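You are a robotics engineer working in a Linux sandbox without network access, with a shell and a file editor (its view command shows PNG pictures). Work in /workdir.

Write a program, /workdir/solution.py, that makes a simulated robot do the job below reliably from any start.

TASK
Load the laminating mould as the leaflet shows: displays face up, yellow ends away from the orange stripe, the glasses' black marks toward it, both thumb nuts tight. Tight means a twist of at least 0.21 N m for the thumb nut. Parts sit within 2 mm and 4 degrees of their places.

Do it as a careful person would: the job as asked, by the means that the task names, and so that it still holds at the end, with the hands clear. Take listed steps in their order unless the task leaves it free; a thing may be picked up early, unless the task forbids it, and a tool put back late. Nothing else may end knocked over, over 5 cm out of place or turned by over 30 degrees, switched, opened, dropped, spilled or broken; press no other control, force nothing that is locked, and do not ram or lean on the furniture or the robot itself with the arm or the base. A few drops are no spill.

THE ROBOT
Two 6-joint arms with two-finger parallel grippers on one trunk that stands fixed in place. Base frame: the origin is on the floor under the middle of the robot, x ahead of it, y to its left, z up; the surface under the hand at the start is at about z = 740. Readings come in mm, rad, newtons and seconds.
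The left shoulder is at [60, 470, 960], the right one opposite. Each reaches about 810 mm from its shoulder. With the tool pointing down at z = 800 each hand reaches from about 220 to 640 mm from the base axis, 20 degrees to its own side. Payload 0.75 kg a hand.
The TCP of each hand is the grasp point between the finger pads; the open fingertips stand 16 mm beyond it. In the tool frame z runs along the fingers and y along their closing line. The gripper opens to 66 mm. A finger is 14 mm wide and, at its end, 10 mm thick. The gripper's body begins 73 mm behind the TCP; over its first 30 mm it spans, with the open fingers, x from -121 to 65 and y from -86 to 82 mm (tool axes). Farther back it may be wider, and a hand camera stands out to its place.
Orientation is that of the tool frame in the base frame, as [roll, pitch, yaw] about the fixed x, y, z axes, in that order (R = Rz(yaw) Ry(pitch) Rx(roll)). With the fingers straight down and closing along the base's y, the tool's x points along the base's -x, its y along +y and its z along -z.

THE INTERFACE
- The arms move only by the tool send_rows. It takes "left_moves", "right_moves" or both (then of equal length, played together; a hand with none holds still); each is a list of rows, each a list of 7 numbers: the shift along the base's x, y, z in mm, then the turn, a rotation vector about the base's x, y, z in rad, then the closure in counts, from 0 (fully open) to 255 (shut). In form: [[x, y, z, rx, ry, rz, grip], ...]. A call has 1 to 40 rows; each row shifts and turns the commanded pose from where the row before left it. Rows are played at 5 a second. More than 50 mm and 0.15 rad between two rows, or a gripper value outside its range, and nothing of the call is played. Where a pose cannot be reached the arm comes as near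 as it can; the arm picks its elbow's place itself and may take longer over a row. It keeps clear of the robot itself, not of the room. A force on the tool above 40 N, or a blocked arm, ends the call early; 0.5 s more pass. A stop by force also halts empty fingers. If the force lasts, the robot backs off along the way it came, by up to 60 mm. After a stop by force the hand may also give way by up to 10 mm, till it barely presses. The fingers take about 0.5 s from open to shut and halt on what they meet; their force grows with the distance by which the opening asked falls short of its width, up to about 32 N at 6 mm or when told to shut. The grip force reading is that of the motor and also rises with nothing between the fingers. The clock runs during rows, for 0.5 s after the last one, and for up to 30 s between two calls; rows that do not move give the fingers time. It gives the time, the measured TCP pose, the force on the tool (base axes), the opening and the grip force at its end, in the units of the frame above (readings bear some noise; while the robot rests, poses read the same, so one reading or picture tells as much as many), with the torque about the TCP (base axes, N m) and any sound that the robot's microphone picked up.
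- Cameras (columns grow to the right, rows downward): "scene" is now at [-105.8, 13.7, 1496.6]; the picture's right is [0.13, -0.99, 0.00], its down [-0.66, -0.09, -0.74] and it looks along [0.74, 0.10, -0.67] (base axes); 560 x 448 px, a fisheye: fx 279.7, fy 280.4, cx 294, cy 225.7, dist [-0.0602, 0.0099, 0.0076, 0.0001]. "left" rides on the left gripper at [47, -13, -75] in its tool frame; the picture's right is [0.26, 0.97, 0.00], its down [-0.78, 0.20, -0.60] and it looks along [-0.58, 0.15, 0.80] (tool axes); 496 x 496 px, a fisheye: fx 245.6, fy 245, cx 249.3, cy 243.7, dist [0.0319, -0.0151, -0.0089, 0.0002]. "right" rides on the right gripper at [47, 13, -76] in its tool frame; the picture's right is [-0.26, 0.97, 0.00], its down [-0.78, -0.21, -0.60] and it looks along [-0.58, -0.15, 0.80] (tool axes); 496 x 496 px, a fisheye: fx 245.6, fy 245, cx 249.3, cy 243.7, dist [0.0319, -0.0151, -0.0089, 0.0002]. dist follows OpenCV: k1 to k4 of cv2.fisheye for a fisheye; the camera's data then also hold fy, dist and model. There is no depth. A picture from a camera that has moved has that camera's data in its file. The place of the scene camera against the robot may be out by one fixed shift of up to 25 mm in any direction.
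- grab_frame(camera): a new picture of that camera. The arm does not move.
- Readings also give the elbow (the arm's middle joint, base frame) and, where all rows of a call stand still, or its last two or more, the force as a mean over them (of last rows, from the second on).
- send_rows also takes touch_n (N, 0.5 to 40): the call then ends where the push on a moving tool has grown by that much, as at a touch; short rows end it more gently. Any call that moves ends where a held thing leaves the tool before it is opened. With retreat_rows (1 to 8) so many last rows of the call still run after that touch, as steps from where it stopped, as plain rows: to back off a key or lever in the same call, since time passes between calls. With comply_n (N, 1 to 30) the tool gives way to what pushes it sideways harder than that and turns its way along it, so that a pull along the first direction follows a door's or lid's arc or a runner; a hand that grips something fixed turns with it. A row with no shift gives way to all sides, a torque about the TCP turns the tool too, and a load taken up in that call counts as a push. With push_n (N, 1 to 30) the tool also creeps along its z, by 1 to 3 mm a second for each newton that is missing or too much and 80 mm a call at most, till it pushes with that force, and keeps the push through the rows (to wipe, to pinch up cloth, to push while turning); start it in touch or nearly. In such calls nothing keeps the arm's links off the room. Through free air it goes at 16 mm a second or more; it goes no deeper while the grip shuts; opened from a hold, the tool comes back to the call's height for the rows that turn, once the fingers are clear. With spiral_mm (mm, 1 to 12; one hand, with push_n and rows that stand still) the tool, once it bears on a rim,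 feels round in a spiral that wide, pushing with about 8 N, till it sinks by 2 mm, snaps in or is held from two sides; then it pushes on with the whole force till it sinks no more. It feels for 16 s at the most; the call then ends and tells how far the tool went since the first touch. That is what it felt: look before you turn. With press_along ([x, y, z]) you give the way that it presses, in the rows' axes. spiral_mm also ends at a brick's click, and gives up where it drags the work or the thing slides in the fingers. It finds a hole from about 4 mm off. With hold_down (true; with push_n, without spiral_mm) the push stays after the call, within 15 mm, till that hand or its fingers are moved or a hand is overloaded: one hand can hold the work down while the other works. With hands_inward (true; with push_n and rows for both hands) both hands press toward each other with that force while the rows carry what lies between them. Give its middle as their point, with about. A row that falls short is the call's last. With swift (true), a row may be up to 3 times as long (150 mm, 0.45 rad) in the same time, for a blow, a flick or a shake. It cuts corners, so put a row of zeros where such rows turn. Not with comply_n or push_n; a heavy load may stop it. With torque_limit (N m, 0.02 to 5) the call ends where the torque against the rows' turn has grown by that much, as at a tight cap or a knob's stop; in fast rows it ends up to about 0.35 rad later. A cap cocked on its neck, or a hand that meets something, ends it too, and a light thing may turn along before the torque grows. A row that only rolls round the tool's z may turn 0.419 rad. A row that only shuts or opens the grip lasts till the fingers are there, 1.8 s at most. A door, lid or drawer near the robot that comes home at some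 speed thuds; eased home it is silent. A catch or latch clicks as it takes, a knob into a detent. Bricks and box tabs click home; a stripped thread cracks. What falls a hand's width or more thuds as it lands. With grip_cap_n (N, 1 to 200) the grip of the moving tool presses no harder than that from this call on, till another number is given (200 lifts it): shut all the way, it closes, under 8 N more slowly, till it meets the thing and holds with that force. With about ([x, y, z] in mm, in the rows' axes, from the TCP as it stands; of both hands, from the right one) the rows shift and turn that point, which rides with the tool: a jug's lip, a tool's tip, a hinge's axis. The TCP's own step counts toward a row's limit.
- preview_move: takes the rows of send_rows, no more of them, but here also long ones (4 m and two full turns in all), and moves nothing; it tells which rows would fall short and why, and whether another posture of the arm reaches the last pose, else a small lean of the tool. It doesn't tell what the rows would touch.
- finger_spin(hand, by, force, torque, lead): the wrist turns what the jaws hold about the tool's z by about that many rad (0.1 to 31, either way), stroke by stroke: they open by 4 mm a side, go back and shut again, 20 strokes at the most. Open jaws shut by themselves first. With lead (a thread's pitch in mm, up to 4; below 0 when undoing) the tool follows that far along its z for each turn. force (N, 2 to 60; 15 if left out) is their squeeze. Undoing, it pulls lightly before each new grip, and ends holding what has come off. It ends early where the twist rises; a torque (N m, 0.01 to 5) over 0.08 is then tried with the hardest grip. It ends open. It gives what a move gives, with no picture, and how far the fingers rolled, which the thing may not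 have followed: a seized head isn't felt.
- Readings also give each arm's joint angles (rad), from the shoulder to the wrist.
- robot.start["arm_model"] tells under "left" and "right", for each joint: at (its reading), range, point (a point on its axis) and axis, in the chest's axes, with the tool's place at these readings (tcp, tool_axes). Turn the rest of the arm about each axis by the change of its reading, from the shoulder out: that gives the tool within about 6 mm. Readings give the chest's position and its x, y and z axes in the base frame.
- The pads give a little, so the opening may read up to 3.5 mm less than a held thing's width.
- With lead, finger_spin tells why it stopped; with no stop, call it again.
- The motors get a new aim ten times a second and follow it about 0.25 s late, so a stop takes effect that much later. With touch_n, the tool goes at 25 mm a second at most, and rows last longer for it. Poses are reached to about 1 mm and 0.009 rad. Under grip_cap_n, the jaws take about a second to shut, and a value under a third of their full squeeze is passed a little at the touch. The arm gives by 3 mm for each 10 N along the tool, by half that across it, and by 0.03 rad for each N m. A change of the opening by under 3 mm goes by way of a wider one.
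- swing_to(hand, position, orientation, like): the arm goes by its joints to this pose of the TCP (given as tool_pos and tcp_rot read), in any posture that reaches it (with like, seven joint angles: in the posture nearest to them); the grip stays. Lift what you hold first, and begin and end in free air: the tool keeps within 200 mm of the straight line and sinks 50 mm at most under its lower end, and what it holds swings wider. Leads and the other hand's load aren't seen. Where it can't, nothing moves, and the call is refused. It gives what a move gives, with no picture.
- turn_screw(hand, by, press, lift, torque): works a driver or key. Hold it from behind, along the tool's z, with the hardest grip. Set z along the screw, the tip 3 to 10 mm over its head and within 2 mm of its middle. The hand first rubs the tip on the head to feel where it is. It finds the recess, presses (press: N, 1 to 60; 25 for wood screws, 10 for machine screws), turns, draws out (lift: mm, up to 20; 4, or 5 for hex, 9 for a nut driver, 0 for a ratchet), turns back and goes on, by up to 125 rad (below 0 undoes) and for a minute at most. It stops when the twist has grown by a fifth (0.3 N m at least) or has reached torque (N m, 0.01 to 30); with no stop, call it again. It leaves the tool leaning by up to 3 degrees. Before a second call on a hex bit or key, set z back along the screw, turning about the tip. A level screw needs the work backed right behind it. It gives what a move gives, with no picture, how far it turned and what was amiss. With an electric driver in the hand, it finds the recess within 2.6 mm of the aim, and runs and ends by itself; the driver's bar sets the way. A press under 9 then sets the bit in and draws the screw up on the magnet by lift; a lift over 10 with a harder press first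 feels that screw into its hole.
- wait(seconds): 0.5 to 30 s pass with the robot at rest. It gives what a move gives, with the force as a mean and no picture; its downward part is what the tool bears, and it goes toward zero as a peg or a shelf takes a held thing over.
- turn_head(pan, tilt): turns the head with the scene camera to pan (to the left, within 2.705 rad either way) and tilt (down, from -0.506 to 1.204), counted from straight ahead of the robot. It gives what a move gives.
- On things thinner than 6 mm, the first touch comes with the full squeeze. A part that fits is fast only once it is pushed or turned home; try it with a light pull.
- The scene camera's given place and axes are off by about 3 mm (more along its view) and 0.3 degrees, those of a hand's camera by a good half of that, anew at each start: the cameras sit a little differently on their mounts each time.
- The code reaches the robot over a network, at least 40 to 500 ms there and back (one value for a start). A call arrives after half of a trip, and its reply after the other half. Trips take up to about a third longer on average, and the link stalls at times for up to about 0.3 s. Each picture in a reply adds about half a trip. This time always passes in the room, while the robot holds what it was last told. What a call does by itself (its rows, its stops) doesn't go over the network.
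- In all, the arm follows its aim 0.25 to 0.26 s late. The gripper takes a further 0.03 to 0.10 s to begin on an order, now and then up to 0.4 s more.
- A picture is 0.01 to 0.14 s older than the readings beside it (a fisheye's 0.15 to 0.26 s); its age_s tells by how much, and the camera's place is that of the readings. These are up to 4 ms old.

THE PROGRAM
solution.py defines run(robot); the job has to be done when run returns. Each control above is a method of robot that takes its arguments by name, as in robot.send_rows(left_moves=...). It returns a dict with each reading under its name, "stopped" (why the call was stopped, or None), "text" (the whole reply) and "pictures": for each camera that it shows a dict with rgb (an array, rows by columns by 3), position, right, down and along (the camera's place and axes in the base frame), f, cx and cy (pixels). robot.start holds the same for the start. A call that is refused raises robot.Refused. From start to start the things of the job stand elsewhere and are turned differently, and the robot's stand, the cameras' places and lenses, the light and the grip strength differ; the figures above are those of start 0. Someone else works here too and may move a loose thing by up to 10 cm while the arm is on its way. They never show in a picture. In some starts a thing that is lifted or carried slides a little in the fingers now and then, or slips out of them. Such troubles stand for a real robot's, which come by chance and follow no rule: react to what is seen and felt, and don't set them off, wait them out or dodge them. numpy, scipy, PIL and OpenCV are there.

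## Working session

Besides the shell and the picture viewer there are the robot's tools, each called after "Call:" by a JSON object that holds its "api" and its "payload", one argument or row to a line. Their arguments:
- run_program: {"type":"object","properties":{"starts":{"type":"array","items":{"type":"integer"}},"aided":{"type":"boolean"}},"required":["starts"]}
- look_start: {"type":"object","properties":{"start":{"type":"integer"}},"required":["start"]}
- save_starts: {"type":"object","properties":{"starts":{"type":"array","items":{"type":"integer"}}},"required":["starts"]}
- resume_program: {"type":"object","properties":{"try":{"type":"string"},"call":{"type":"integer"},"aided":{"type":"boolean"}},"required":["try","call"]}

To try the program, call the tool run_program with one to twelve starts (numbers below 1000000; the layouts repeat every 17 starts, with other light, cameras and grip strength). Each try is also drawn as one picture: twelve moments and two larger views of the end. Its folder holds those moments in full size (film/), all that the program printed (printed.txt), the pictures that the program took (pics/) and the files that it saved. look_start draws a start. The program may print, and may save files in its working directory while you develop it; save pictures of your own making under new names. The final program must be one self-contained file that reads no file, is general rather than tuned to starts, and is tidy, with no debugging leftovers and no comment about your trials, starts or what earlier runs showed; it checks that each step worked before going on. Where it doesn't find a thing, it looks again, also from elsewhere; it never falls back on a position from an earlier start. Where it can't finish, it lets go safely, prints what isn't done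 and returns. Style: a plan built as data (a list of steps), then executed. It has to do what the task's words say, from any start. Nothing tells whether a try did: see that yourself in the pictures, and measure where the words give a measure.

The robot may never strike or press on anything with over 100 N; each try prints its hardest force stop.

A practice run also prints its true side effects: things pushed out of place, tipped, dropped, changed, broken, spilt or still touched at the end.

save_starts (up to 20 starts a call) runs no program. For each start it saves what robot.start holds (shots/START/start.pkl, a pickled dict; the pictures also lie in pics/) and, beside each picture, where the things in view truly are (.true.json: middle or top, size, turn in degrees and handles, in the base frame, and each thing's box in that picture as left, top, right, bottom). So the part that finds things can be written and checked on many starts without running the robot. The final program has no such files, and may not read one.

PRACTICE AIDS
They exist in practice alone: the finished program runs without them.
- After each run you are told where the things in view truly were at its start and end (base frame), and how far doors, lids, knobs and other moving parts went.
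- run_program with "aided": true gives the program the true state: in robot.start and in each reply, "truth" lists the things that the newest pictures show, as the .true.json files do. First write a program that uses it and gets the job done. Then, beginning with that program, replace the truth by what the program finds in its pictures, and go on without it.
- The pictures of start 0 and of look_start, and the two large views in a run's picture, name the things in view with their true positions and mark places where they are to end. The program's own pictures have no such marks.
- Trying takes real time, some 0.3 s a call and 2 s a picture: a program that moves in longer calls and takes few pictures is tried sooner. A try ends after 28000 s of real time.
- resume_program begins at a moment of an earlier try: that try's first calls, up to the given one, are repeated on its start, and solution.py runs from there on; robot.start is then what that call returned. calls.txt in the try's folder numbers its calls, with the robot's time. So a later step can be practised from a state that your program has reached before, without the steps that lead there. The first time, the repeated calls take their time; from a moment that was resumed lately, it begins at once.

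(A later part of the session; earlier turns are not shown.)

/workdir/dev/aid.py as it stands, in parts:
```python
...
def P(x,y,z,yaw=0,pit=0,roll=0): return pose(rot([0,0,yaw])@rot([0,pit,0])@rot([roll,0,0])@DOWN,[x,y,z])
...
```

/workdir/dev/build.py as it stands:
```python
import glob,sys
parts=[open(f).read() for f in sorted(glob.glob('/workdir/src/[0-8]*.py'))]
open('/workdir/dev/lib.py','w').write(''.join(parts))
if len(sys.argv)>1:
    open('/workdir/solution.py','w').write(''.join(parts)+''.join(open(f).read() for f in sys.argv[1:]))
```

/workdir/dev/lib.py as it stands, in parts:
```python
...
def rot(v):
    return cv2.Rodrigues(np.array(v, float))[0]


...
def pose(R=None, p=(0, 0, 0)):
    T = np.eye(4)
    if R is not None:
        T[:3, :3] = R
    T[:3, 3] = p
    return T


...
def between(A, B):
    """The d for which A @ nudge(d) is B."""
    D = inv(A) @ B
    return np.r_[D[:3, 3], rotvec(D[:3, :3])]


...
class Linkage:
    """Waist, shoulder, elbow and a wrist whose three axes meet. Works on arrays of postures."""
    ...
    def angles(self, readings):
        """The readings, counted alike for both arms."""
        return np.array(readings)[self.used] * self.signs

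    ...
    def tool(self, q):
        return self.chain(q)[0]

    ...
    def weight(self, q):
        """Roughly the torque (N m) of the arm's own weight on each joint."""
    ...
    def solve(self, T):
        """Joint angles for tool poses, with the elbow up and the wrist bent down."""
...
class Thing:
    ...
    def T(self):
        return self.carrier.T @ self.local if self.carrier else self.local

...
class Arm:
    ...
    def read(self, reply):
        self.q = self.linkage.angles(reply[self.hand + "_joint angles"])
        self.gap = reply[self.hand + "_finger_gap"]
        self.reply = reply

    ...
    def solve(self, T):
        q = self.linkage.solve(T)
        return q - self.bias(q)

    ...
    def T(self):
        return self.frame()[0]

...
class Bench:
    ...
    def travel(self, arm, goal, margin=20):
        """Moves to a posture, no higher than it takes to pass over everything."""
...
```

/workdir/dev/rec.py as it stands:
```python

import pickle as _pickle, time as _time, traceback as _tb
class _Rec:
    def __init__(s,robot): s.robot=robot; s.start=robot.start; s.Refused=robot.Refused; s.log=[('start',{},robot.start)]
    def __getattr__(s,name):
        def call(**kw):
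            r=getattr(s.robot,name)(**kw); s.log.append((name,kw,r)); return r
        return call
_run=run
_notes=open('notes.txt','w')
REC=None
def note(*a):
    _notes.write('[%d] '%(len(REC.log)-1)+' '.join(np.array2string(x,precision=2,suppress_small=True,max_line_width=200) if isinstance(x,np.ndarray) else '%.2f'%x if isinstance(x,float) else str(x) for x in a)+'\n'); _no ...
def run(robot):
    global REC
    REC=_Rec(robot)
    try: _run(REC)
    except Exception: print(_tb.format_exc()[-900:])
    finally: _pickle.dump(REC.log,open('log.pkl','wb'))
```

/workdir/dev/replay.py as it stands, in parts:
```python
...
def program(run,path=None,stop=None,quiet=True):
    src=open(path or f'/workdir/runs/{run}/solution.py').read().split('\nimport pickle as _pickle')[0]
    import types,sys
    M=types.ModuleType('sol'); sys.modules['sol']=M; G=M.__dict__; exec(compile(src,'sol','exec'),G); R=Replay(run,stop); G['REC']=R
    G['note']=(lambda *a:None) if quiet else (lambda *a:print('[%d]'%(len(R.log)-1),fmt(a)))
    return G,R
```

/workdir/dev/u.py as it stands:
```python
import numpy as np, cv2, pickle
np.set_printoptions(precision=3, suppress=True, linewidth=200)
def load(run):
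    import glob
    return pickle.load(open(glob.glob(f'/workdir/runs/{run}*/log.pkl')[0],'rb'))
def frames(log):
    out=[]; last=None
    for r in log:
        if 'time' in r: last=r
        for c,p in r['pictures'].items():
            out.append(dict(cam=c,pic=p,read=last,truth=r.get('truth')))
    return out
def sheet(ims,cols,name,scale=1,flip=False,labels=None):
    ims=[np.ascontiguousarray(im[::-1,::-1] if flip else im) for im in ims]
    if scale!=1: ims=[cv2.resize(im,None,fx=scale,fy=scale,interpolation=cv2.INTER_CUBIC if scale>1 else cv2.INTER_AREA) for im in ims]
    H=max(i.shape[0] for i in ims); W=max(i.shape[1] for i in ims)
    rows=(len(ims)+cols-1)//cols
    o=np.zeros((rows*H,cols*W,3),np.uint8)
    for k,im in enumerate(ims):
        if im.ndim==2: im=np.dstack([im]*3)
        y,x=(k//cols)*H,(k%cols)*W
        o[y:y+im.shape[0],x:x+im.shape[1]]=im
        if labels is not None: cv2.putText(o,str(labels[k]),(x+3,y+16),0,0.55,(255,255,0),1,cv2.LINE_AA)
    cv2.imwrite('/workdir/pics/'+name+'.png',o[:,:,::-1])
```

```bash
cd /workdir/runs; cat 008_start0/printed.txt; cut -c1-190 008_start0/notes.txt | grep -v "fit right mould" | head -70
```

```text
[3] [376. -47.]
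[13] [ 0.75  5.8  -6.34 32.2  53.52 20.05] [0.   0.24 0.01 3.49 2.65 0.  ]
[15]   fit right end guide share 0.73 sup 742 cost 7.16 [-7.18  4.46 -1.31 -0.19 -0.05 -1.01]
[15]    true end guide [416.0, -260.0, 751.0] -114.00 0 [740.0, 762.0] est [ 409.36 -263.98  750.83] 65.08 0.03
[17]   fit right end guide share 0.61 sup 730 cost 4.25 [ 0.51 -0.22 -1.35 -0.12 -0.26 -0.02]
[17]    true end guide [416.0, -260.0, 751.0] -114.00 0 [740.0, 762.0] est [ 408.76 -264.37  750.82] 65.13 0.05
[21] settled 2.39
[22] down [ 0.7   0.5   3.4  -0.23  0.36 -0.36] [-0.9, 0.3, -0.5]
[23] closed 13.10 22.70 [-1.08 -0.08  3.4  -0.06 -0.15 -0.42] 1.0, 0.0, 0.0], [0.0, 1.0, 0.0], [0.0, 0.0, 1.0]]
head pan, tilt: [0.134, 0.733]
[24] lifted 13.10 22.50
[25]   fit right end guide share 0.49 sup 468 cost 2.48 [ 1.52 -0.44 -0.48 -2.75 -0.24  0.19]
[25]    true end guide [419.0, -257.0, 777.0] -114.00 1 [765.0, 788.0] est [ 410.95 -263.08  776.2 ] 65.36 0.69
[25] inhand [-1.13  0.1   3.42 -0.06  0.15 -0.42]
[28]   fit right end guide share 0.65 sup 458 cost 6.17 [-3.68  6.63 -0.07  0.   -0.33 -1.54]
[28]    true end guide [288.0, -279.0, 751.0] -94.00 0 [740.0, 762.0] est [ 281.91 -281.78  750.85] 84.60 0.04
[30]   fit right end guide share 0.56 sup 218 cost 11.04 [-0.22 -0.47  0.06 -0.7  -0.09  0.16]
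[30]    true end guide [288.0, -279.0, 751.0] -94.00 0 [740.0, 762.0] est [ 281.21 -282.6   750.83] 84.63 0.08
[34] settled 1.09
[35] down [ 0.21 -0.52  0.97  0.1  -0.01 -0.28] [0.3, 0.2, 0.1]
[36] closed 12.90 22.90 [ 0.48 -0.79  0.97  0.18  0.07 -0.48] 1.0, 0.0, 0.0], [0.0, 1.0, 0.0], [0.0, 0.0, 1.0]]
head pan, tilt: [0.134, 0.733]
[37] lifted 12.90 22.50
[38]   fit right end guide share 0.50 sup 91 cost 4.10 [-1.66 -1.28 -0.01 -3.44 -0.65  0.05]
[38]    true end guide [290.0, -278.0, 777.0] -94.00 1 [765.0, 788.0] est [ 283.13 -282.75  776.06] 85.03 4.06
[38] inhand [-1.12 -0.36  0.92 -3.26 -0.7  -0.43]
[40]   fit right end guide share 0.60 sup 408 cost 8.89 [0.44 0.29 3.86 0.62 1.74 0.07]
[40]    true mould [376.0, -47.0, 766.0] -79.00 0 [740.0, 793.0] est [372.08 -51.   765.94] -79.61 0.07
[40]    true end guide [324.0, -109.0, 788.0] 101.00 4 [776.0, 801.0] est [ 317.48 -111.76  790.21] -79.41 1.52
[40] slid [0.36 0.12 4.11 0.57 1.64 0.07]
[44] settled 1.09
[45]   fit right end guide share 0.58 sup 436 cost 1.52 [ 0.24 -0.17 -0.15 -0.4   0.06  0.02]
[45]    true mould [376.0, -47.0, 766.0] -79.00 0 [740.0, 793.0] est [372.15 -50.87 765.95] -79.61 0.07
[45]    true end guide [323.0, -107.0, 776.0] 101.00 3 [764.0, 789.0] est [ 318.76 -108.9   778.55] -79.49 0.24
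[48] settled 1.04 [-0.59  0.52 15.69  0.1   0.08  0.06]
[49] down [-1.28 -0.29  5.57  0.23  0.27  0.19] [-4.4, -4.3, 19.0]
[50]   fit right end guide share 0.55 sup 460 cost 0.67 [ 0.4  -0.03  0.02 -0.06 -0.63  0.05]
[50]    true mould [376.0, -47.0, 766.0] -79.00 0 [740.0, 793.0] est [372.16 -50.81 765.95] -79.62 0.07
[50]    true end guide [323.0, -106.0, 767.0] 101.00 4 [755.0, 779.0] est [ 318.35 -108.28  768.8 ] -79.39 0.43
[50] down2 [-1.07  0.06  5.8   0.24 -0.3   0.23]
[51] opened 20.60
[54]   fit right end guide share 0.64 sup 428 cost 17.19 [ 1.07 -0.8  -5.46 -0.78  0.16 -0.37]
[54]    true mould [376.0, -47.0, 766.0] -79.00 0 [740.0, 793.0] est [372.27 -50.64 765.95] -79.64 0.07
[54]    true end guide [323.0, -107.0, 765.0] 101.00 0 [754.0, 776.0] est [ 318.02 -108.8   765.08] -79.78 0.58
[54] RESULT [-0.53 -0.62  2.16 -0.52 -0.15 -0.14]
[56]   fit right end guide share 0.67 sup 465 cost 8.88 [-5.57  6.88 -1.8   0.11 -0.18 -0.56]
[56]    true end guide [499.0, -323.0, 751.0] -90.00 0 [740.0, 762.0] est [ 492.5  -327.75  750.83] 89.59 0.03
[58]   fit right end guide share 0.62 sup 259 cost 21.41 [ 0.85  0.71 -1.75 -0.74 -0.02 -0.17]
[58]    true end guide [499.0, -323.0, 751.0] -90.00 0 [740.0, 762.0] est [ 490.88 -327.92  750.79] 89.48 0.09
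[62] settled 1.35
[63] down [-0.16  0.33 -0.54 -0.12  0.01  0.04] [0.7, 0.7, 1.0]
[64] closed 13.10 23.00 [-0.31  0.82 -1.47 -0.25 -0.04 -0.  ] 1.0, 0.0, 0.0], [0.0, 1.0, 0.0], [0.0, 0.0, 1.0]]
head pan, tilt: [0.134, 0.733]
[65] lifted 13.10 22.70
[66]   fit right end guide share 0.68 sup 76 cost 0.28 [ 0.04  0.49 -0.31  0.9  -0.21  0.03]
[66]    true end guide [498.0, -323.0, 776.0] -90.00 0 [765.0, 787.0] est [ 490.04 -328.1   775.1 ] 89.52 0.85
[66] inhand [-0.3  -0.45 -1.75  0.65 -0.17  0.03]
[68]   fit right end guide share 0.50 sup 59 cost 0.10 [ 0.04  0.04 -0.02 -0.01 -0.11 -0.18]
[68]    true mould [376.0, -47.0, 766.0] -79.00 0 [740.0, 793.0] est [371.28 -50.43 765.98] -79.58 0.10
[68]    true end guide [305.0, -11.0, 789.0] 101.00 0 [778.0, 801.0] est [299.79 -13.77 787.85] -79.55 0.06
[68] slid [-0.03 -0.01  0.26  0.01 -0.02  0.  ]
[72] settled 1.23
[73]   fit right end guide share 0.90 sup 50 cost 0.04 [-0.03  0.1  -0.02  0.   -0.15 -0.04]
[73]    true mould [376.0, -47.0, 766.0] -79.00 0 [740.0, 793.0] est [371.49 -50.19 765.98] -79.60 0.10
[73]    true end guide [305.0, -13.0, 779.0] 101.00 0 [768.0, 790.0] est [299.95 -15.46 777.14] -79.59 0.28
[76] settled 0.62 [ 0.12 -0.15 15.58 -0.03 -0.1   0.01]
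[77] down [-1.35  0.6  11.01  0.24  0.38 -0.05] [-3.6, -6.1, 18.6]
[78]   fit right end guide share 0.92 sup 43 cost 0.02 [-0.   -0.01 -0.   -0.   -0.02 -0.17]
[78]    true mould [376.0, -47.0, 766.0] -79.00 0 [740.0, 793.0] est [371.59 -50.04 765.98] -79.62 0.10
[78]    true end guide [306.0, -11.0, 776.0] 101.00 0 [765.0, 787.0] est [300.99 -13.06 773.83] -79.67 0.35
```

```bash
cd /workdir/runs && cut -c1-190 008_start1/notes.txt | grep -v "true mould" | tail -n +7; echo; cut -c1-190 008_start14/notes.txt | grep -v " fit " | tail -n +3
```

```text
[13] [ 20.37   3.75   7.96 -45.94 -19.98 -23.19] [ 0.    0.06 -0.05  2.92 -0.16  0.  ]
[16]   fit left mould share 0.75 sup 1487 cost 4.32 [ 0.22 -1.73 -0.36  0.01  0.2  -0.1 ]
[18] TOUCH 1.57 0 gap 20.20 height off 0.60 [-0.1, 1.2, 12.3]
[19]   fit left mould share 0.79 sup 1219 cost 2.12 [-0.74 -0.47 -0.13 -0.04  0.16  0.05]
[19] TOUCH seen 0.85
[23]   fit left mould share 0.75 sup 1729 cost 3.15 [ 0.49 -0.51 -0.56  0.01  0.31  0.  ]
[25] TOUCH 1.57 0.60 gap 20.60 height off 3.30 [-7.0, 5.3, 11.9]
[26]   fit left mould share 0.79 sup 1447 cost 1.63 [-0.12 -0.17 -0.56 -0.04  0.22  0.05]
[26] TOUCH seen 3.56
[30]   fit left mould share 0.69 sup 1267 cost 3.91 [ 0.2  -1.06 -0.6  -0.43 -0.04 -0.11]
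[32] TOUCH 1.57 -0.60 gap 20.40 height off -0.91 [-3.0, -0.1, 6.3]
[33]   fit left mould share 0.67 sup 982 cost 2.18 [-0.02 -0.63 -0.51  0.04  0.09 -0.2 ]
[33] TOUCH seen -0.46
[37]   fit left mould share 0.65 sup 1603 cost 5.45 [-0.34  0.17 -0.19 -0.42  0.12  0.01]
[39] TOUCH -1.57 0.60 gap 20.60 height off 3.82 [-8.6, 5.7, 17.8]
[40]   fit left mould share 0.60 sup 1245 cost 3.59 [ 0.26  0.42  0.03 -0.25  0.09 -0.03]
[40] TOUCH seen 3.67
[44]   fit left mould share 0.76 sup 1443 cost 3.30 [-0.22 -0.13 -1.24 -0.08  0.17  0.04]
[46] TOUCH -1.57 -0.60 gap 19.40 height off -1.00 [-6.0, 3.9, 4.3]
[47]   fit left mould share 0.68 sup 1070 cost 3.59 [ 0.67 -0.07 -0.43 -0.19  0.01  0.  ]
[47] TOUCH seen -0.83
[51]   fit left pad share 0.97 sup 538 cost 15.04 [-3.29  0.08 -3.95  0.23 -0.2  -0.13]
[51]    true pad [537.0, 432.0, 753.0] 161.00 0 [751.0, 755.0] est [540.93 431.59 751.85] 160.86 0.03
[53]   fit left pad share 0.95 sup 691 cost 8.13 [ 0.05  0.04 -2.04  0.19 -0.15 -0.01]
[53]    true pad [537.0, 432.0, 753.0] 161.00 0 [751.0, 755.0] est [541.32 431.71 751.27] 160.82 0.04
[56] settled 1.29
[57] down [-0.69  0.09  0.49  0.08  0.04 -0.12] [0.4, 0.3, -1.0]
[58] closed 56.90 25.80 [-0.45  1.04 -0.47 -0.19  0.11 -0.12] 1.0, 0.0, 0.0], [0.0, 1.0, 0.0], [0.0, 0.0, 1.0]]
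head pan, tilt: [0.246, 0.642]
[59] lifted 56.90 25.80
[60]   fit left pad share 0.94 sup 666 cost 0.79 [-1.15  0.83 -0.68  0.1   0.94  0.33]
[60]    true pad [539.0, 432.0, 777.0] 161.00 1 [774.0, 780.0] est [542.61 431.   773.09] 161.09 0.90
[60] inhand [-0.04  0.39 -1.1   0.22  0.75  0.21]
[62]   fit left mould share 0.79 sup 789 cost 1.14 [-0.12 -0.48  0.32 -0.14  0.04  0.07]
[62]   fit left pad share 0.92 sup 653 cost 0.07 [-0.05  0.04 -0.06  0.08 -0.11 -0.02]
[62]    true pad [375.0, 184.0, 780.0] -90.00 1 [778.0, 783.0] est [377.24 183.2  778.05] -90.35 0.13
[62] slid [-0.06  0.05 -0.04  0.08 -0.1  -0.01]
[64] settled 0.57
[65]   fit left mould share 0.78 sup 757 cost 0.52 [-0.24 -0.22  0.09 -0.1   0.03  0.06]
[65]   fit left pad share 0.92 sup 648 cost 0.07 [-0.01  0.   -0.06 -0.02 -0.05  0.  ]
[65]    true pad [375.0, 183.0, 773.0] -90.00 0 [770.0, 775.0] est [377.61 182.75 770.16] -90.15 0.19
[65] settled 0.46 [ 0.13 -0.42  6.09 -0.08 -0.   -0.17]
[66] down [ 0.85  0.92 -0.69  0.33 -0.25  0.07] [1.2, -0.3, 5.4]
[67]   fit left mould share 0.68 sup 750 cost 0.88 [-0.32 -0.23 -0.05 -0.15  0.07  0.05]
[67]   fit left pad share 0.90 sup 639 cost 0.11 [ 0.    0.01  0.01 -0.32  0.05 -0.  ]
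[67]    true pad [377.0, 182.0, 766.0] -90.00 0 [764.0, 768.0] est [379.13 181.81 763.5 ] -89.93 0.24
[67] down2 [ 1.09  1.13 -0.57  0.07 -0.24  0.05]
[68] opened 65.80
[71]   fit left mould share 0.76 sup 1107 cost 1.17 [ 0.17 -0.25  0.65 -0.09 -0.02  0.07]
[71]   fit left pad share 0.95 sup 575 cost 0.06 [ 0.13 -0.05 -0.07 -0.09 -0.19  0.02]
[71]    true pad [377.0, 182.0, 766.0] -89.00 0 [764.0, 768.0] est [379.09 181.73 763.44] -89.90 0.45
[71] RESULT [ 1.2   1.1  -0.64 -0.01 -0.43  0.07]

[14] hold -1.00
[16]    true glass [636.0, -402.0, 741.0] -155.00 0 [740.0, 741.0] est [ 633.47 -403.29  741.01] -155.52 0.00
[18]    true glass [636.0, -402.0, 741.0] -155.00 0 [740.0, 741.0] est [ 633.72 -403.21  741.17] -155.50 0.01
[21] settled 2.04
[22] down [-1.76  1.83 -0.63 -0.64 -0.21  0.08] [0.6, 0.4, 2.3]
[23] closed 56.80 29.50 [-1.59  1.92  0.01 -0.33 -0.05 -0.02] 0, 0.0001], [0.0, 1.0, 0.0], [-0.0001, 0.0, 1.0]]
head pan, tilt: [0.178, 1.114]
[24] lifted 50.10 0.00
[25]    true glass [635.0, -401.0, 741.0] -155.00 0 [740.0, 741.0] est [ 631.61 -402.57  759.49] -155.56 0.56
[25] inhand [ 2.01 -1.61  0.03 -0.05 -0.33 -0.02]
[26] hold -1.00
[28]    true glass [635.0, -401.0, 741.0] -155.00 0 [740.0, 741.0] est [ 633.17 -402.23  740.51] -155.50 0.00
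[30]    true glass [635.0, -401.0, 741.0] -155.00 0 [740.0, 741.0] est [ 632.69 -402.39  740.51] -155.49 0.00
[33] settled 2.75
[34] down [ 0.37  0.52  0.5  -0.33 -0.08 -0.04] [0.0, 0.3, 4.9]
[35] closed 57.20 12.10 [ 0.48  1.41 -0.66 -0.58 -0.04 -0.  ] 1.0, 0.0, 0.0], [0.0, 1.0, 0.0], [0.0, 0.0, 1.0]]
head pan, tilt: [0.178, 1.114]
[36] lifted 57.20 11.70
[37]    true glass [635.0, -401.0, 762.0] -155.00 0 [761.0, 763.0] est [ 632.65 -401.94  761.44] -155.58 0.07
[37] inhand [-0.    0.07 -0.46 -0.11 -0.48 -0.12]
[39]    true glass [619.0, -402.0, 755.0] -155.00 0 [754.0, 756.0] est [ 616.19 -403.96  754.99] -155.15 0.09
[39] slid [-0.02 -0.02  0.01  0.   -0.02  0.01]
[43] settled 2.40
[44]    true glass [620.0, -400.0, 745.0] -155.00 0 [744.0, 746.0] est [ 617.1  -401.57  744.39] -155.05 0.35
[47] settled 1.17 [ 0.96 -0.27  6.66 -0.09 -0.34 -0.01]
[48] down [-0.03  0.06 -0.04  0.03  0.05 -0.01] [1.5, 0.6, 2.2]
[49]    true glass [619.0, -400.0, 741.0] -155.00 0 [740.0, 741.0] est [ 616.07 -402.08  740.47] -155.01 0.10
[49] down2 [-0.03  0.1  -0.03  0.02  0.1  -0.01]
[50] opened 66.00
[53]    true glass [619.0, -400.0, 741.0] -155.00 0 [740.0, 741.0] est [ 615.93 -402.28  740.25] -155.13 0.16
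[53] RESULT [ 0.18  0.23 -0.25 -0.03  0.16 -0.13]
[53] hold -1.00
[55]    true glass [619.0, -400.0, 741.0] -155.00 0 [740.0, 741.0] est [ 616.23 -402.32  740.57] -155.10 0.18
[57]    true glass [619.0, -400.0, 741.0] -155.00 0 [740.0, 741.0] est [ 616.29 -402.41  740.56] -155.12 0.14
[58] settled 0.62
[59] down [-0.49 -0.28 -1.41 -0.04 -0.03  0.01] [4.4, 0.0, -0.5]
[60] closed 57.30 11.40 [ 0.28 -1.44 -1.15  0.2   0.16  0.06] 1.0, 0.0, 0.0], [0.0, 1.0, 0.0], [0.0, 0.0, 1.0]]
head pan, tilt: [0.178, 1.114]
[61] lifted 57.30 11.90
[62]    true glass [617.0, -401.0, 764.0] -155.00 1 [763.0, 765.0] est [ 615.08 -403.08  764.27] -155.32 0.40
[62] inhand [-0.02 -0.02 -0.72  0.07 -0.18 -0.19]
[64]    true glass [598.0, -399.0, 754.0] -155.00 0 [754.0, 755.0] est [ 595.91 -401.04  754.3 ] -154.97 0.04
[64] slid [ 0.   -0.06  0.02  0.04 -0.04  0.01]
[65] settled 0.37
[66]    true glass [599.0, -401.0, 748.0] -155.00 0 [747.0, 748.0] est [ 595.66 -402.3   746.75] -155.07 0.07
[66] settled 0.36 [ 0.25 -0.1   6.25 -0.07 -0.02  0.05]
[67] down [ 0.93 -0.32 -0.77 -0.11 -0.13  0.05] [-4.4, -0.1, 2.5]
[68]    true glass [598.0, -401.0, 741.0] -155.00 0 [740.0, 741.0] est [ 594.91 -402.3   739.72] -155.05 0.10
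[68] down2 [ 0.93 -0.41 -0.78  0.06 -0.09  0.08]
[69] opened 66.00
[72]    true glass [598.0, -401.0, 741.0] -155.00 0 [740.0, 741.0] est [ 595.61 -402.16  740.27] -155.03 0.11
[72] RESULT [ 0.23 -0.25 -0.23 -0.08  0.07  0.1 ]
[72] hold -1.00
[74]    true glass [598.0, -401.0, 741.0] -155.00 0 [740.0, 741.0] est [ 595.33 -402.31  740.27] -155.04 0.08
[76]    true glass [598.0, -401.0, 741.0] -155.00 0 [740.0, 741.0] est [ 595.12 -401.97  740.41] -154.99 0.15
[76] settled 0.78
[77] down [-0.36  1.   -0.62 -0.12 -0.01 -0.06] [-2.2, -0.5, 11.8]
[78] closed 57.40 10.40 [-0.69  1.98 -0.02 -0.49 -0.13  0.06] 02], [0.0, 1.0, -0.0001], [-0.0002, 0.0001, 1.0]]
head pan, tilt: [0.178, 1.114]
[79] lifted 57.40 11.20
[80]    true glass [600.0, -400.0, 766.0] -155.00 0 [765.0, 767.0] est [ 597.68 -401.28  765.98] -155.01 0.45
[80] inhand [ 0.01 -0.02 -0.41 -0.09 -0.44 -0.03]
[82]    true glass [578.0, -400.0, 755.0] -155.00 0 [754.0, 756.0] est [ 575.52 -401.34  754.36] -155.00 0.27
[82] slid [-0.02 -0.08 -0.02  0.06 -0.07  0.01]
[86] settled 1.26
[87]    true glass [579.0, -401.0, 746.0] -155.00 0 [745.0, 747.0] est [ 576.16 -402.79  745.55] -155.09 0.26
[90] settled 1.79 [ 1.82  0.13  6.09 -0.01 -0.36 -0.17]
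[91] down [-0.71  0.58 -0.15  0.06  0.16  0.05] [-7.0, -1.2, 3.7]
[92]    true glass [579.0, -401.0, 741.0] -155.00 0 [740.0, 741.0] est [ 576.51 -402.38  740.35] -154.98 0.17
[92] down2 [-0.72  0.58 -0.15  0.02  0.17  0.05]
[93] opened 66.10
[96]    true glass [579.0, -401.0, 741.0] -155.00 0 [740.0, 741.0] est [ 576.92 -402.18  740.7 ] -154.99 0.13
[96] RESULT [-1.17  0.57  0.2  -0.05  0.12  0.04]
```

```bash
cd /workdir
cd dev && cat > t15.py <<'E'
from replay import *
import sys
np.set_printoptions(precision=1,suppress=True,linewidth=200)
G,R=program(sys.argv[1]); A=G['Arm']; f0=A.follow
def follow(s,path,pace,free=True):
    q0=s.q.copy(); a0=s.servo.aim.copy(); t0=s.reply['time']; r=f0(s,path,pace,free); want=np.atleast_2d(path)[-1]
    if np.abs(want-q0).max()<0.25:
        rows=R.log[-1][1][s.hand+'_moves']
        print(len(R.log)-1,'F' if free else 'c','want',(want-q0)*1000,'got',(s.q-q0)*1000,'miss',(s.q-want)*1000,'band',s.servo.band[:3]*1000,len(rows))
    return r
A.follow=follow
try: G['run'](R)
except End: pass
E
python t15.py 008_start14 | head -48
```

```text
17 F want [  3.2  43.3  48.4  -3.8 -93.8  -3.7] got [  0.  38.  50.  -2. -93.  -7.] miss [-3.2 -5.3  1.6  1.8  0.8 -3.3] band [ 5.  11.8  6.8] 7
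19 F want [ 3.1  3.5 -3.5 -2.  -0.2  3.5] got [  0.   4. -10.   0.   5.   0.] miss [-3.1  0.5 -6.5  2.   5.2 -3.5] band [ 4.8 11.5  6.1] 3
20 F want [ 3.1  0.2  7.2 -2.  -4.7  3.5] got [ 1.  0. 12.  0. -5.  2.] miss [-2.1 -0.2  4.8  2.  -0.3 -1.5] band [ 4.9 11.3  5.6] 3
21 F want [ 2.1  0.2 -4.8 -2.   0.3  1.5] got [ 0.  0. -5. -2. -7.  0.] miss [-2.1 -0.2 -0.2 -0.  -7.3 -1.5] band [ 4.8 11.2  5.4] 3
22 c want [  2.1  20.9   0.3   0.1 -13.5   1.5] got [  4.  16.   1.   0. -21.   2.] miss [ 1.9 -4.9  0.7 -0.1 -7.5  0.5] band [ 4.8 11.2  5.4] 4
24 F want [ -0.  -40.9  -4.4   0.2  45.3  -0.1] got [  0. -31.  -1.  -4.  41.   0.] miss [ 0.   9.9  3.4 -4.2 -4.3  0.1] band [ 4.8 11.2  5.4] 6
27 F want [ -3.6 -37.9 -36.1   5.2  76.7   4.5] got [ -4. -42. -61.   5.  75.   5.] miss [ -0.4  -4.1 -24.9  -0.2  -1.7   0.5] band [ 4.8 10.3  5.1] 6
29 F want [  0.3  45.4  79.8   0.1 -94.2  -9.2] got [  0.  35.  82.   0. -94.  -7.] miss [ -0.3 -10.4   2.2  -0.1   0.2   2.2] band [ 4.8 12.5  5.7] 8
31 F want [ 0.7  7.1  4.5 -0.4 -2.6 -2.3] got [ 0.  5.  4. -1.  1. -2.] miss [-0.7 -2.1 -0.5 -0.6  3.6  0.3] band [ 4.9 12.8  5.7] 4
32 F want [ 0.7  2.2  0.2  0.6 -3.6 -0.2] got [ 0.  0.  2.  0. -1.  0.] miss [-0.7 -2.2  1.8 -0.6  2.6  0.2] band [ 4.9 12.8  5.7] 3
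33 F want [ 0.7  2.2 -1.8  0.6 -2.6 -0.2] got [ 0.  0. -6.  0.  0.  0.] miss [-0.7 -2.2 -4.2 -0.6  2.6  0.2] band [ 4.9 12.8  5.5] 3
34 c want [  0.7  23.    4.1   0.8 -24.2  -0.2] got [  0.  16.  13.   0. -32.   0.] miss [-0.7 -7.   8.9 -0.8 -7.8  0.2] band [ 4.9 12.8  5.5] 4
36 F want [ -0.  -41.2  -4.2   0.3  45.4  -0.1] got [  0. -42.  12.   2.  30.   0.] miss [  0.   -0.8  16.2   1.7 -15.4   0.1] band [ 4.9 13.8  5.7] 6
38 F want [ -3.1 -65.8 156.2  -0.  -89.3   7.2] got [  0. -68. 159.   1. -91.   7.] miss [ 3.1 -2.2  2.8  1.  -1.7 -0.2] band [ 4.8 13.7  5.7] 5
40 F want [ -3.   15.8  -1.2  -1.2 -13.7   0.3] got [-5.  9. -7.  0.  2.  0.] miss [-2.  -6.8 -5.8  1.2 15.7 -0.3] band [ 4.8 13.9  5.7] 4
41 F want [  2.    6.8   5.8  -1.4 -15.7   0.3] got [  0.  10.   5.   0. -23.   0.] miss [-2.   3.2 -0.8  1.4 -7.3 -0.3] band [ 4.9 13.9  5.7] 4
42 F want [ 2.  -3.2  0.8 -1.4  7.3  0.3] got [ 2.  0. -7. -1. 13.  0.] miss [ 0.   3.2 -7.8  0.4  5.7 -0.3] band [ 4.9 14.   5.6] 3
43 F want [-0.  -3.2  7.8 -0.4 -5.7  0.3] got [  0.   0.   9.  -2. -16.   0.] miss [  0.    3.2   1.2  -1.6 -10.3  -0.3] band [ 4.9 14.   5.6] 3
45 F want [ 0.  -3.2 -1.3  1.5 10.3  0.3] got [ 2. -3. -2. -2. 10.  0.] miss [ 2.   0.2 -0.7 -3.5 -0.3 -0.3] band [ 4.9 14.   5.5] 3
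46 F want [-2.  -0.2  0.7  3.5  0.3  0.3] got [ 0.  0. -2.  4.  4.  0.] miss [ 2.   0.2 -2.7  0.5  3.7 -0.3] band [ 4.9 14.   5.6] 3
47 F want [-2.  -0.2  2.7 -0.3 -3.7  0.3] got [-2.  0.  0.  0.  5.  0.] miss [-0.   0.2 -2.7  0.3  8.7 -0.3] band [ 4.9 13.9  5.7] 3
48 c want [  0.   12.4   2.6  -0.3 -21.1   0.3] got [  0.  10.   4.   0. -21.   0.] miss [-0.  -2.4  1.4  0.3  0.1 -0.3] band [ 4.9 13.9  5.7] 3
51 F want [ -0.  -73.9 -13.    0.1  86.8  -0.1] got [  0. -73.  -7.  -2.  78.   0.] miss [ 0.   0.9  6.  -2.1 -8.8  0.1] band [ 4.9 13.9  5.7] 8
54 F want [ -1.3  -0.6 -22.7   1.5  27.7  -3.4] got [  0.  -2. -12.   3.  23. -10.] miss [ 1.3 -1.4 10.7  1.5 -4.7 -6.6] band [ 4.9 13.9  5.7] 4
56 F want [ -0.9  65.7   2.   -2.4 -72.1   7.9] got [  0.  65.  -2.  -1. -65.  12.] miss [ 0.9 -0.7 -4.   1.4  7.1  4.1] band [ 4.8 14.2  5.8] 7
58 F want [-0.9  0.8  3.3 -0.3 -6.6 -4.7] got [  0.   0.   6.   0. -10.  -4.] miss [ 0.9 -0.8  2.7  0.3 -3.4  0.7] band [ 4.8 14.2  5.7] 3
59 F want [ -1.   18.7  -2.5  -0.6 -14.5  -0.6] got [  0.  15.   0.   0. -14.   0.] miss [ 1.  -3.7  2.5  0.6  0.5  0.6] band [ 4.8 14.4  5.8] 5
61 F want [ -0.1 -42.8  -3.7  -0.3  46.4  -0.2] got [  0. -37.  -9.   2.  48.   0.] miss [ 0.1  5.8 -5.3  2.3  1.6  0.2] band [ 4.8 14.7  5.7] 6
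63 F want [  -5.1  -65.1  165.4   -1.6 -107.2   -1.1] got [  -7.  -65.  166.   -2. -109.    0.] miss [-1.9  0.1  0.6 -0.4 -1.8  1.1] band [ 4.8 14.7  5.7] 6
65 F want [  2.4  14.1   0.7  -0.6 -14.2  -0.3] got [  3.  13.   2.  -2. -14.   2.] miss [ 0.6 -1.1  1.3 -1.4  0.2  2.3] band [ 4.7 14.8  5.8] 4
67 c want [ -0.4  13.9  -1.    0.9 -13.6  -1.9] got [  0.  12.   2.   0. -12.   0.] miss [ 0.4 -1.9  3.  -0.9  1.6  1.9] band [ 4.7 14.8  5.8] 3
70 F want [  0.  -77.5 -11.4  -0.1  88.8  -0.5] got [  0. -80. -14.  -2.  92.   0.] miss [-0.  -2.5 -2.6 -1.9  3.2  0.5] band [ 4.7 14.7  5.7] 8
73 F want [-1.6 -2.6 -2.9  4.9  5.3 -5.5] got [ 0. -4.  2.  6.  2. -3.] miss [ 1.6 -1.4  4.9  1.1 -3.3  2.5] band [ 4.7 14.7  5.7] 3
75 F want [ -1.5  67.4  10.7  -0.7 -78.   -2.6] got [ -2.  70.   7.  -2. -70.   0.] miss [-0.5  2.6 -3.7 -1.3  8.   2.6] band [ 4.7 14.6  5.7] 7
77 c want [  0.3  22.3   5.2   0.  -34.8  -1.5] got [  0.  16.   1.   0. -26.   0.] miss [-0.3 -6.3 -4.2 -0.   8.8  1.5] band [ 4.7 14.6  5.7] 4
79 F want [  0.5 -44.8  -2.8  -0.4  47.6  -0.2] got [  0. -49.   2.  -2.  42.   2.] miss [-0.5 -4.2  4.8 -1.6 -5.6  2.2] band [ 4.7 14.5  5.7] 6
81 F want [ -4.4 -50.1 142.8   3.8 -85.9  -7. ] got [ -7. -49. 141.   7. -84. -11.] miss [-2.6  1.1 -1.8  3.2  1.9 -4. ] band [ 4.6 14.5  5.7] 6
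83 F want [  3.3  13.4   3.5  -4.9 -19.    5.4] got [  4.  14.   4. -10. -14.   9.] miss [ 0.7  0.6  0.5 -5.1  5.   3.6] band [ 4.6 14.5  5.6] 4
84 F want [-0.7 -0.6 -0.5  5.1 -5.  -3.6] got [ 0.  0. -2.  7.  0. -2.] miss [ 0.7  0.6 -1.5  1.9  5.   1.6] band [ 4.6 14.5  5.6] 3
85 F want [-0.7 -0.6  1.5 -1.9 -5.  -1.6] got [  0.   0.   0.   0. -10.  -5.] miss [ 0.7  0.6 -1.5  1.9 -5.  -3.4] band [ 4.6 14.5  5.5] 3
86 F want [-0.7 -0.6  1.5 -1.9  5.   3.4] got [ 0.  0.  4.  0. -2.  2.] miss [ 0.7  0.6  2.5  1.9 -7.  -1.4] band [ 4.6 14.5  5.7] 3
88 F want [-0.6 -0.5 -2.7 -2.1  7.2  1.6] got [ 0. -2.  1.  0.  2.  0.] miss [ 0.6 -1.5  3.7  2.1 -5.2 -1.6] band [ 4.6 14.5  5.7] 3
89 F want [-0.6  1.5 -3.7 -2.1  5.2  1.6] got [ 0.  2. -5.  0. 10.  3.] miss [ 0.6  0.5 -1.3  2.1  4.8  1.4] band [ 4.6 14.5  5.8] 3
90 F want [-0.6 -0.5  1.3 -2.1 -4.8 -1.4] got [ 0. -2.  4.  0.  0. -5.] miss [ 0.6 -1.5  2.7  2.1  4.8 -3.6] band [ 4.6 14.5  5.7] 3
91 c want [ -0.6  15.   -2.8  -2.2 -18.2   3.6] got [  0.  14.  -4.  -2. -19.   5.] miss [ 0.6 -1.  -1.2  0.2 -0.8  1.4] band [ 4.6 14.5  5.7] 3
94 F want [  0.  -81.1 -10.6   0.5  91.7  -1. ] got [  0. -79. -14.  -3.  94.   0.] miss [-0.   2.1 -3.4 -3.5  2.3  1. ] band [ 4.6 14.5  5.6] 8
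```

```bash
cd /workdir/dev && cat > t16.py <<'E'
from u import *; from lib import *
import sys
from scipy.optimize import least_squares
np.set_printoptions(precision=1,suppress=True,linewidth=220)
L=pickle.load(open(f'../runs/{sys.argv[1]}/log.pkl','rb')); h=sys.argv[2]; st=L[0][2]
K=Linkage(st['arm_model'][h],np.round(np.array(st['chest position']),-1)); q0=K.angles(st[h+'_joint angles']); T=K.tool(q0)
aims=[];ends=[];Q=[];info=[];t=0
for i,(n,kw,r) in enumerate(L):
    if n=='send_rows' and h+'_moves' in kw:
        for row in kw[h+'_moves']: T=pose(rot(row[3:6])@T[:3,:3],T[:3,3]+row[:3]); aims.append(T)
        ends.append(len(aims)-1); Q.append(K.angles(r[h+'_joint angles'])); info.append((i,len(kw[h+'_moves']),row[6],round(r['time']-t-0.2*len(kw[h+'_moves']),2),np.array(r[h+'_ft_force'])))
    t=r.get('time',t)
aims=np.array(aims); Q=np.array(Q)
def sim(p):
    A=aims.copy(); A[:,:3,3]+=p[:3]; A[:,:3,:3]=A[:,:3,:3]@rot(p[3:6]/1000); c=K.solve(A); c=c-p[6:12]/1000*K.weight(c); q=q0.copy(); out=[]
    for x in c: q=np.clip(q,x-p[12:]/1000,x+p[12:]/1000); out.append(q)
    return np.array(out)[ends],c[ends]
p0=np.r_[np.zeros(6),0,-3.2,-3,-12,-10,0,5.5,11.5,6.5,2.2,1.7,5.5]
s=least_squares(lambda p:np.r_[((sim(p)[0]-Q)*1000).ravel(),0.05*(p-p0)],p0,loss='cauchy',f_scale=2,diff_step=None,x_scale=1.0)
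print(s.x); q,c=sim(s.x)
for k in range(len(Q)): print(info[k][:4],'res',(Q[k]-q[k])*1000,'c-q',(c[k]-Q[k])*1000,'F',info[k][4], 'tool', between(K.tool(q[k]),K.tool(Q[k]))*[1,1,1,1000,1000,1000])
E
python t16.py 008_start14 right | (head -1; tail -n +30)
```

```text
[  3.    0.6   2.8  -3.5 -20.7   2.7  -0.   -2.8  -4.5 -12.9  -9.   -0.    4.9  14.8   5.4   4.1   4.1   4.8]
```

```bash
cd /workdir/dev && python t16.py 008_start14 right | tail -n +22 | cut -c1-200
```

```text
(33, 3, 0, 0.7) res [-0.7  2.1 -6.2 -1.1  3.9  1.2] c-q [ 1.1 -0.3  6.9  3.4 -6.  -0.9] F [-2.1  0.8 -0.1] tool [ 0.4  0.8 -0.6 -0.5  1.  -1.6]
(34, 4, 0, 0.6) res [-0.7 -0.6  2.  -1.1 -3.8  1.2] c-q [ 1.2 15.4  3.4  3.8 -0.3 -1. ] F [0.  0.3 4.9] tool [ 0.5  0.5  0.2 -2.6  0.3 -1.6]
(35, 6, 255, 1.2) res [-0.7 -2.6  2.  -3.1 -5.8  1.2] c-q [ 1.2 17.4  3.4  5.8  1.7 -1. ] F [-5.6 -0.6  4. ] tool [ 0.6  1.4 -0.9 -7.   0.9 -0.9]
(36, 6, 255, 0.6) res [-0.7  0.8 11.1 -1.1 -7.7  1.2] c-q [  0.5  -3.  -10.2   1.2   9.7  -0.8] F [ 9.8  1.5 -1.6] tool [ 1.2 -1.6  3.6  3.7  2.3 -1.7]
(38, 5, 255, 1.6) res [ 2.5 -1.6  8.1 -0.1 -9.7  0.1] c-q [-2.5  0.5 -8.2  1.4  7.5 -0.5] F [ 1.8  0.1 -0.8] tool [-1.2 -0.7  1.4 -3.  -0.9  2.4]
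(40, 4, 255, 1.1) res [-1.9 -5.3  1.1 -0.1  6.6  0.1] c-q [ 1.8  6.6 -2.2  1.  -8.5 -0.4] F [-6.5 -1.9  0.1] tool [ 1.2 -0.2 -2.7  2.2  0.8 -1.9]
(41, 4, 255, 0.6) res [-3.6 -1.6  2.3  0.2 -0.9  0.1] c-q [ 3.7  2.5 -2.2 -2.2 -1.3  0.8] F [-4.7 -1.1  0.9] tool [ 2.   0.4 -0.3 -0.1 -0.2 -3.7]
(42, 3, 255, 0.8) res [-2.3 -1.6 -4.7  1.  11.8  0.1] c-q [ 2.3  1.   5.2 -2.9 -9.7  1.2] F [-1.3 -0.6 -0.2] tool [ 1.2 -0.1 -2.2  5.5  0.9 -2.8]
(43, 3, 255, 0.7) res [-2.3 -0.1 -0.4 -1.  -4.2  0.1] c-q [ 2.3 -0.7  0.  -1.2  2.5  1.3] F [ 1.2 -0.3 -1.6] tool [ 1.1  1.4 -0.2 -4.9 -0.6 -2. ]
(45, 3, 255, 0.8) res [-0.3  0.8 -0.7 -3.  -0.4  0.1] c-q [ 0.2 -1.8  0.9  2.   2.5  1.3] F [ 0.4  0.7 -1.4] tool [ 0.7  0.4  0.2 -1.2  2.5  0.8]
(46, 3, 255, 0.7) res [ 0.6  0.8 -2.7  1.   3.6  0.1] c-q [-0.5 -2.   3.4  0.7 -1.4  1. ] F [ 2.   1.3 -0.4] tool [-0.5 -0.2 -0.3  1.9 -0.4  0.1]
(47, 3, 255, 0.6) res [ 0.   0.8 -4.7  1.   8.6  0.1] c-q [ 0.  -2.5  4.6  0.6 -7.6  0.9] F [-3.1 -0.5  0.3] tool [-0.1 -0.4 -0.9  4.7  0.5 -0.4]
(48, 3, 255, 0.6) res [ 0.   3.6 -6.9  1.   2.8  0.1] c-q [ 0.1 11.3 12.3  0.6 -6.9  1. ] F [1.5 0.6 2.2] tool [-0.5  0.8  0.1 -0.2 -1.1 -0.4]
(50, 4, 0, 1.7) res [ 2.   3.6 -6.9  1.   4.8  0.1] c-q [-1.9 11.3 12.3  0.6 -8.9  1. ] F [-3.4 -0.5  0.6] tool [-1.4  0.1  0.1  1.7 -0.5  1.6]
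(51, 8, 0, 0.6) res [ 2.   4.7 -1.4 -1.  -2.6  0.1] c-q [ 0.  -5.7  1.6  3.   4.5  0.7] F [ 5.6  0.4 -0.8] tool [-0.9 -0.2  2.2  0.4  1.1  2.3]
(52, 2, 0, 0.6) res [ 2.   4.7 -0.4 -1.  -0.6  0.1] c-q [ 0.  -5.7  0.6  3.   2.5  0.7] F [ 1.   0.2 -0.5] tool [-0.7 -0.8  2.5  3.3  2.   2.3]
(54, 4, 0, 1.4) res [ 2.   2.7  9.4  2.  -5.4 -6.8] c-q [-1.4 -3.1 -9.1 -0.1  7.3  7.2] F [2.7 0.7 0. ] tool [-0.7 -2.5  4.2  7.   0.3  8.1]
(56, 7, 0, 1.0) res [ 2.   1.6  1.8  1.  -1.5 -2. ] c-q [-0.7 -0.6 -1.6 -1.2 -0.4  1.8] F [ 1.7  0.1 -1.7] tool [-1.1 -1.   1.4  2.  -0.3  3.7]
(58, 3, 0, 1.1) res [ 2.   1.6  3.5  1.  -6.8 -2.9] c-q [-1.3 -1.  -4.   0.2  5.   2.8] F [ 6.1 -0.1 -0.7] tool [-1.2 -0.5  1.9 -1.3 -1.4  4.5]
(59, 5, 0, 0.6) res [ 2.  -2.   6.1  1.  -5.  -2.9] c-q [-1.5  2.7 -5.9 -0.1  3.2  2.6] F [ 4.4  0.  -0.5] tool [-1.1 -0.9  0.6 -0.5 -1.1  4.5]
(60, 5, 62, 1.1) res [ 2.  -3.   9.1 -1.  -2.  -2.9] c-q [-1.5  3.7 -8.9  1.9  0.2  2.6] F [-2.4 -0.8  0.2] tool [-0.3 -2.1  0.9  3.7  2.2  5.3]
(61, 6, 62, 0.6) res [ 2.   3.7  1.1  1.  -0.9 -2.9] c-q [-0.7 -4.4 -0.5 -1.8  2.6  3. ] F [ 7.8  1.3 -2. ] tool [-1.  -1.2  2.4  4.   0.3  4.5]
(63, 6, 62, 1.6) res [-1.5  3.  -0.2 -1.  -5.3 -2.9] c-q [ 1.4 -3.1 -0.1  0.4  3.4  2.2] F [ 5.   0.3 -1. ] tool [ 0.8  0.8  1.6 -2.7  0.1  1.9]
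(65, 4, 62, 1.0) res [ 0.1  2.2  1.8 -3.  -4.4 -0.9] c-q [ 0.  -2.  -1.4  1.3  2.7  1.4] F [ 2.4  0.  -0.9] tool [ 0.5 -0.   1.7 -1.2  2.5  2.3]
(67, 3, 62, 0.9) res [ 0.1  0.9  3.8 -3.  -2.9 -0.9] c-q [-0.1 13.9 -3.3  1.4 -1.1 -3.6] F [-4.4 -0.1  2.5] tool [ 0.8 -0.7  1.5  0.9  3.1  2.4]
(69, 4, 0, 2.3) res [ 0.1  0.9  1.8 -3.   1.1 -0.9] c-q [-0.1 13.9 -1.3  1.4 -5.1 -3.6] F [-1.7 -0.1  0.3] tool [ 0.8 -0.8  1.   2.8  3.7  2.4]
(70, 8, 0, 0.6) res [ 0.1 -0.7 -0.9 -5.   1.6 -0.9] c-q [0.3 0.5 1.3 2.3 0.1 2.5] F [3.6 0.5 0. ] tool [ 0.8  0.3 -0.6 -1.4  4.4  2.9]
(71, 2, 0, 0.7) res [ 0.1 -0.7 -0.9 -5.   1.6 -0.9] c-q [0.3 0.5 1.3 2.3 0.1 2.5] F [3.2 0.8 0.2] tool [ 0.8  0.3 -0.6 -1.4  4.4  2.9]
(73, 3, 0, 1.3) res [ 1.2 -0.4  4.7  1.  -2.2 -0.2] c-q [-1.4  0.2 -4.5 -0.   4.   0.1] F [ 0.2  0.3 -0.9] tool [-0.5 -1.2  1.1  2.3 -0.2  1. ]
(75, 7, 0, 1.1) res [-0.2  2.9 -1.  -1.   3.   1.8] c-q [-0.  -2.6  0.7  2.  -4.8 -1.9] F [ 2.2  0.1 -1. ] tool [ 0.5 -0.7  1.3  4.4  2.4 -1.5]
(77, 4, 0, 1.0) res [-0.2 -3.8 -6.2 -1.   9.6  1.8] c-q [ -0.3  18.6  11.6   1.1 -13.6  -6. ] F [-2.2 -0.5 11.8] tool [-0.1  1.1 -3.7 -0.7  0.7 -1.4]
(78, 5, 62, 1.2) res [-0.2 -3.8 -4.2 -1.   0.6 -0.2] c-q [-0.3 18.6  9.6  1.1 -4.6 -4. ] F [ 3.7 -0.1  8.7] tool [-0.4  2.1 -3.2 -7.3 -1.4  0.5]
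(79, 6, 62, 0.7) res [-0.2 -2.6  3.5 -3.  -1.7  1.8] c-q [-0.1  2.2 -3.2  2.6  3.3 -1.9] F [ 1.3 -0.1  0.8] tool [ 0.7 -0.1 -0.4 -1.6  2.3 -0.7]
(81, 6, 62, 1.5) res [-2.   0.5  0.6  3.4 -1.5 -3.6] c-q [ 1.8 -0.8 -1.  -1.6 -0.2  3.5] F [-2.  -0.8 -0.5] tool [ 0.4  0.1  0.4  0.5 -2.9 -0.2]
(83, 4, 62, 1.0) res [-0.3  1.7  1.2 -6.1  3.3  0.5] c-q [ 0.6 -1.2 -1.4  4.2 -4.9 -0.4] F [-1.  -0.2 -1.5] tool [ 1.6 -1.   1.2  4.3  6.8  2.4]
(84, 3, 62, 0.7) res [-0.3  1.7 -0.8  0.9  5.8  0.5] c-q [ 0.  -1.4  1.3 -0.2 -7.4 -0.7] F [-0.4 -0.5 -0.7] tool [ 0.4 -1.2  0.7  6.6  1.3 -1.3]
(85, 3, 62, 0.6) res [-0.3  1.7 -2.6  0.9 -2.8 -3.8] c-q [-0.1 -1.7  2.5 -0.7  1.1  3.7] F [ 2.3  0.  -0.6] tool [-0.3  1.1  0.2 -3.3 -1.8  3. ]
(86, 3, 62, 0.6) res [-0.3  1.7  1.4  0.9 -4.8 -3. ] c-q [ 0.3 -1.2 -3.5 -1.7  6.   3.3] F [ 4.4  0.1 -2.2] tool [ 0.   0.1  1.2 -1.4 -1.2  2.2]
(88, 3, 62, 0.9) res [-0.3 -0.3  7.9  0.9 -6.5 -4. ] c-q [ 0.7  1.8 -7.6 -2.7  7.9  4.2] F [2.3 0.2 0.1] tool [ 0.5 -1.4  1.8  1.3 -0.4  3.2]
(89, 3, 62, 0.6) res [-0.3 -0.3  5.6  1.1  0.8 -1.6] c-q [ 0.9  0.7 -5.2 -3.4  0.7  1.8] F [ 0.8 -0.5 -0.1] tool [ 0.6 -2.   1.2  6.   1.   0.6]
(90, 3, 62, 0.6) res [-0.3 -2.3  7.   1.6  0.8 -6.5] c-q [ 0.7  2.2 -7.4 -3.9 -1.8  6.3] F [-3.9  0.  -0.6] tool [ 0.6 -2.1  0.6  5.6  0.4  5.3]
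(91, 3, 62, 0.7) res [-0.3 -2.   4.9  0.9 -5.1 -2.7] c-q [  1.3  16.8 -10.3  -4.9   1.1   7.4] F [-7.  -1.2  3.7] tool [ 0.1 -0.3  0.2 -1.9 -1.3  1.8]
(93, 4, 0, 1.3) res [ 1.7 -2.   2.9 -6.1 -5.1  2.3] c-q [-0.7 16.8 -8.3  2.1  1.1  2.4] F [-6.  -1.8  2.8] tool [ 0.   0.4 -0.3 -5.6  3.6  2.7]
(94, 8, 0, 0.6) res [ 1.7 -0.4  3.4 -4.2  0.5  0.5] c-q [ 1.9 -0.1 -3.1  0.7  0.8  3.1] F [ 1.6  1.  -0.4] tool [ 0.2 -1.2  0.7  2.2  4.5  3.1]
(95, 2, 0, 0.6) res [ 1.7 -0.4  3.4 -4.2  0.5  0.5] c-q [ 1.9 -0.1 -3.1  0.7  0.8  3.1] F [ 2.5  1.3 -1.5] tool [ 0.2 -1.2  0.7  2.2  4.5  3.1]
```

```bash
cd /workdir && cat > dev/e4.py <<'E'

def run(robot):
    B=Bench(robot); a=B.arms[1]; K=a.linkage
    B.travel(a,a.solve(P(380,-200,850,0.3)))
    def go(tag,rows,**kw):
        r=robot.send_rows(right_moves=[list(map(float,x))+[0] for x in rows],**kw); a.read(r); T=K.tool(a.q)
        note(tag,(a.q-q0)*1000,between(T0,T)*[1,1,1,1000,1000,1000],r['time'])
    q0=a.q.copy(); T0=K.tool(q0)
    s=np.array([20,20,20,0.06,0.06,0.06])
    for k in range(10): go('same',[s/2,s/2,-s/2,-s/2,s*0])
    for k in range(10): go('tiny',[s*1e-3*(-1)**k])
    for k in range(10): go('out',[s/2,s/2]); go('back',[-s/2,-s/2,s*0])
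    for k in range(10): go('slow',[s/2,s/2,-s/2,-s/4,-s/8,-s/16,-s/16,s*0,s*0])
    for k in range(10): go('step',[-s/50])
E
python dev/build.py dev/aid.py dev/e4.py dev/rec.py
```

```text
(no output)
```

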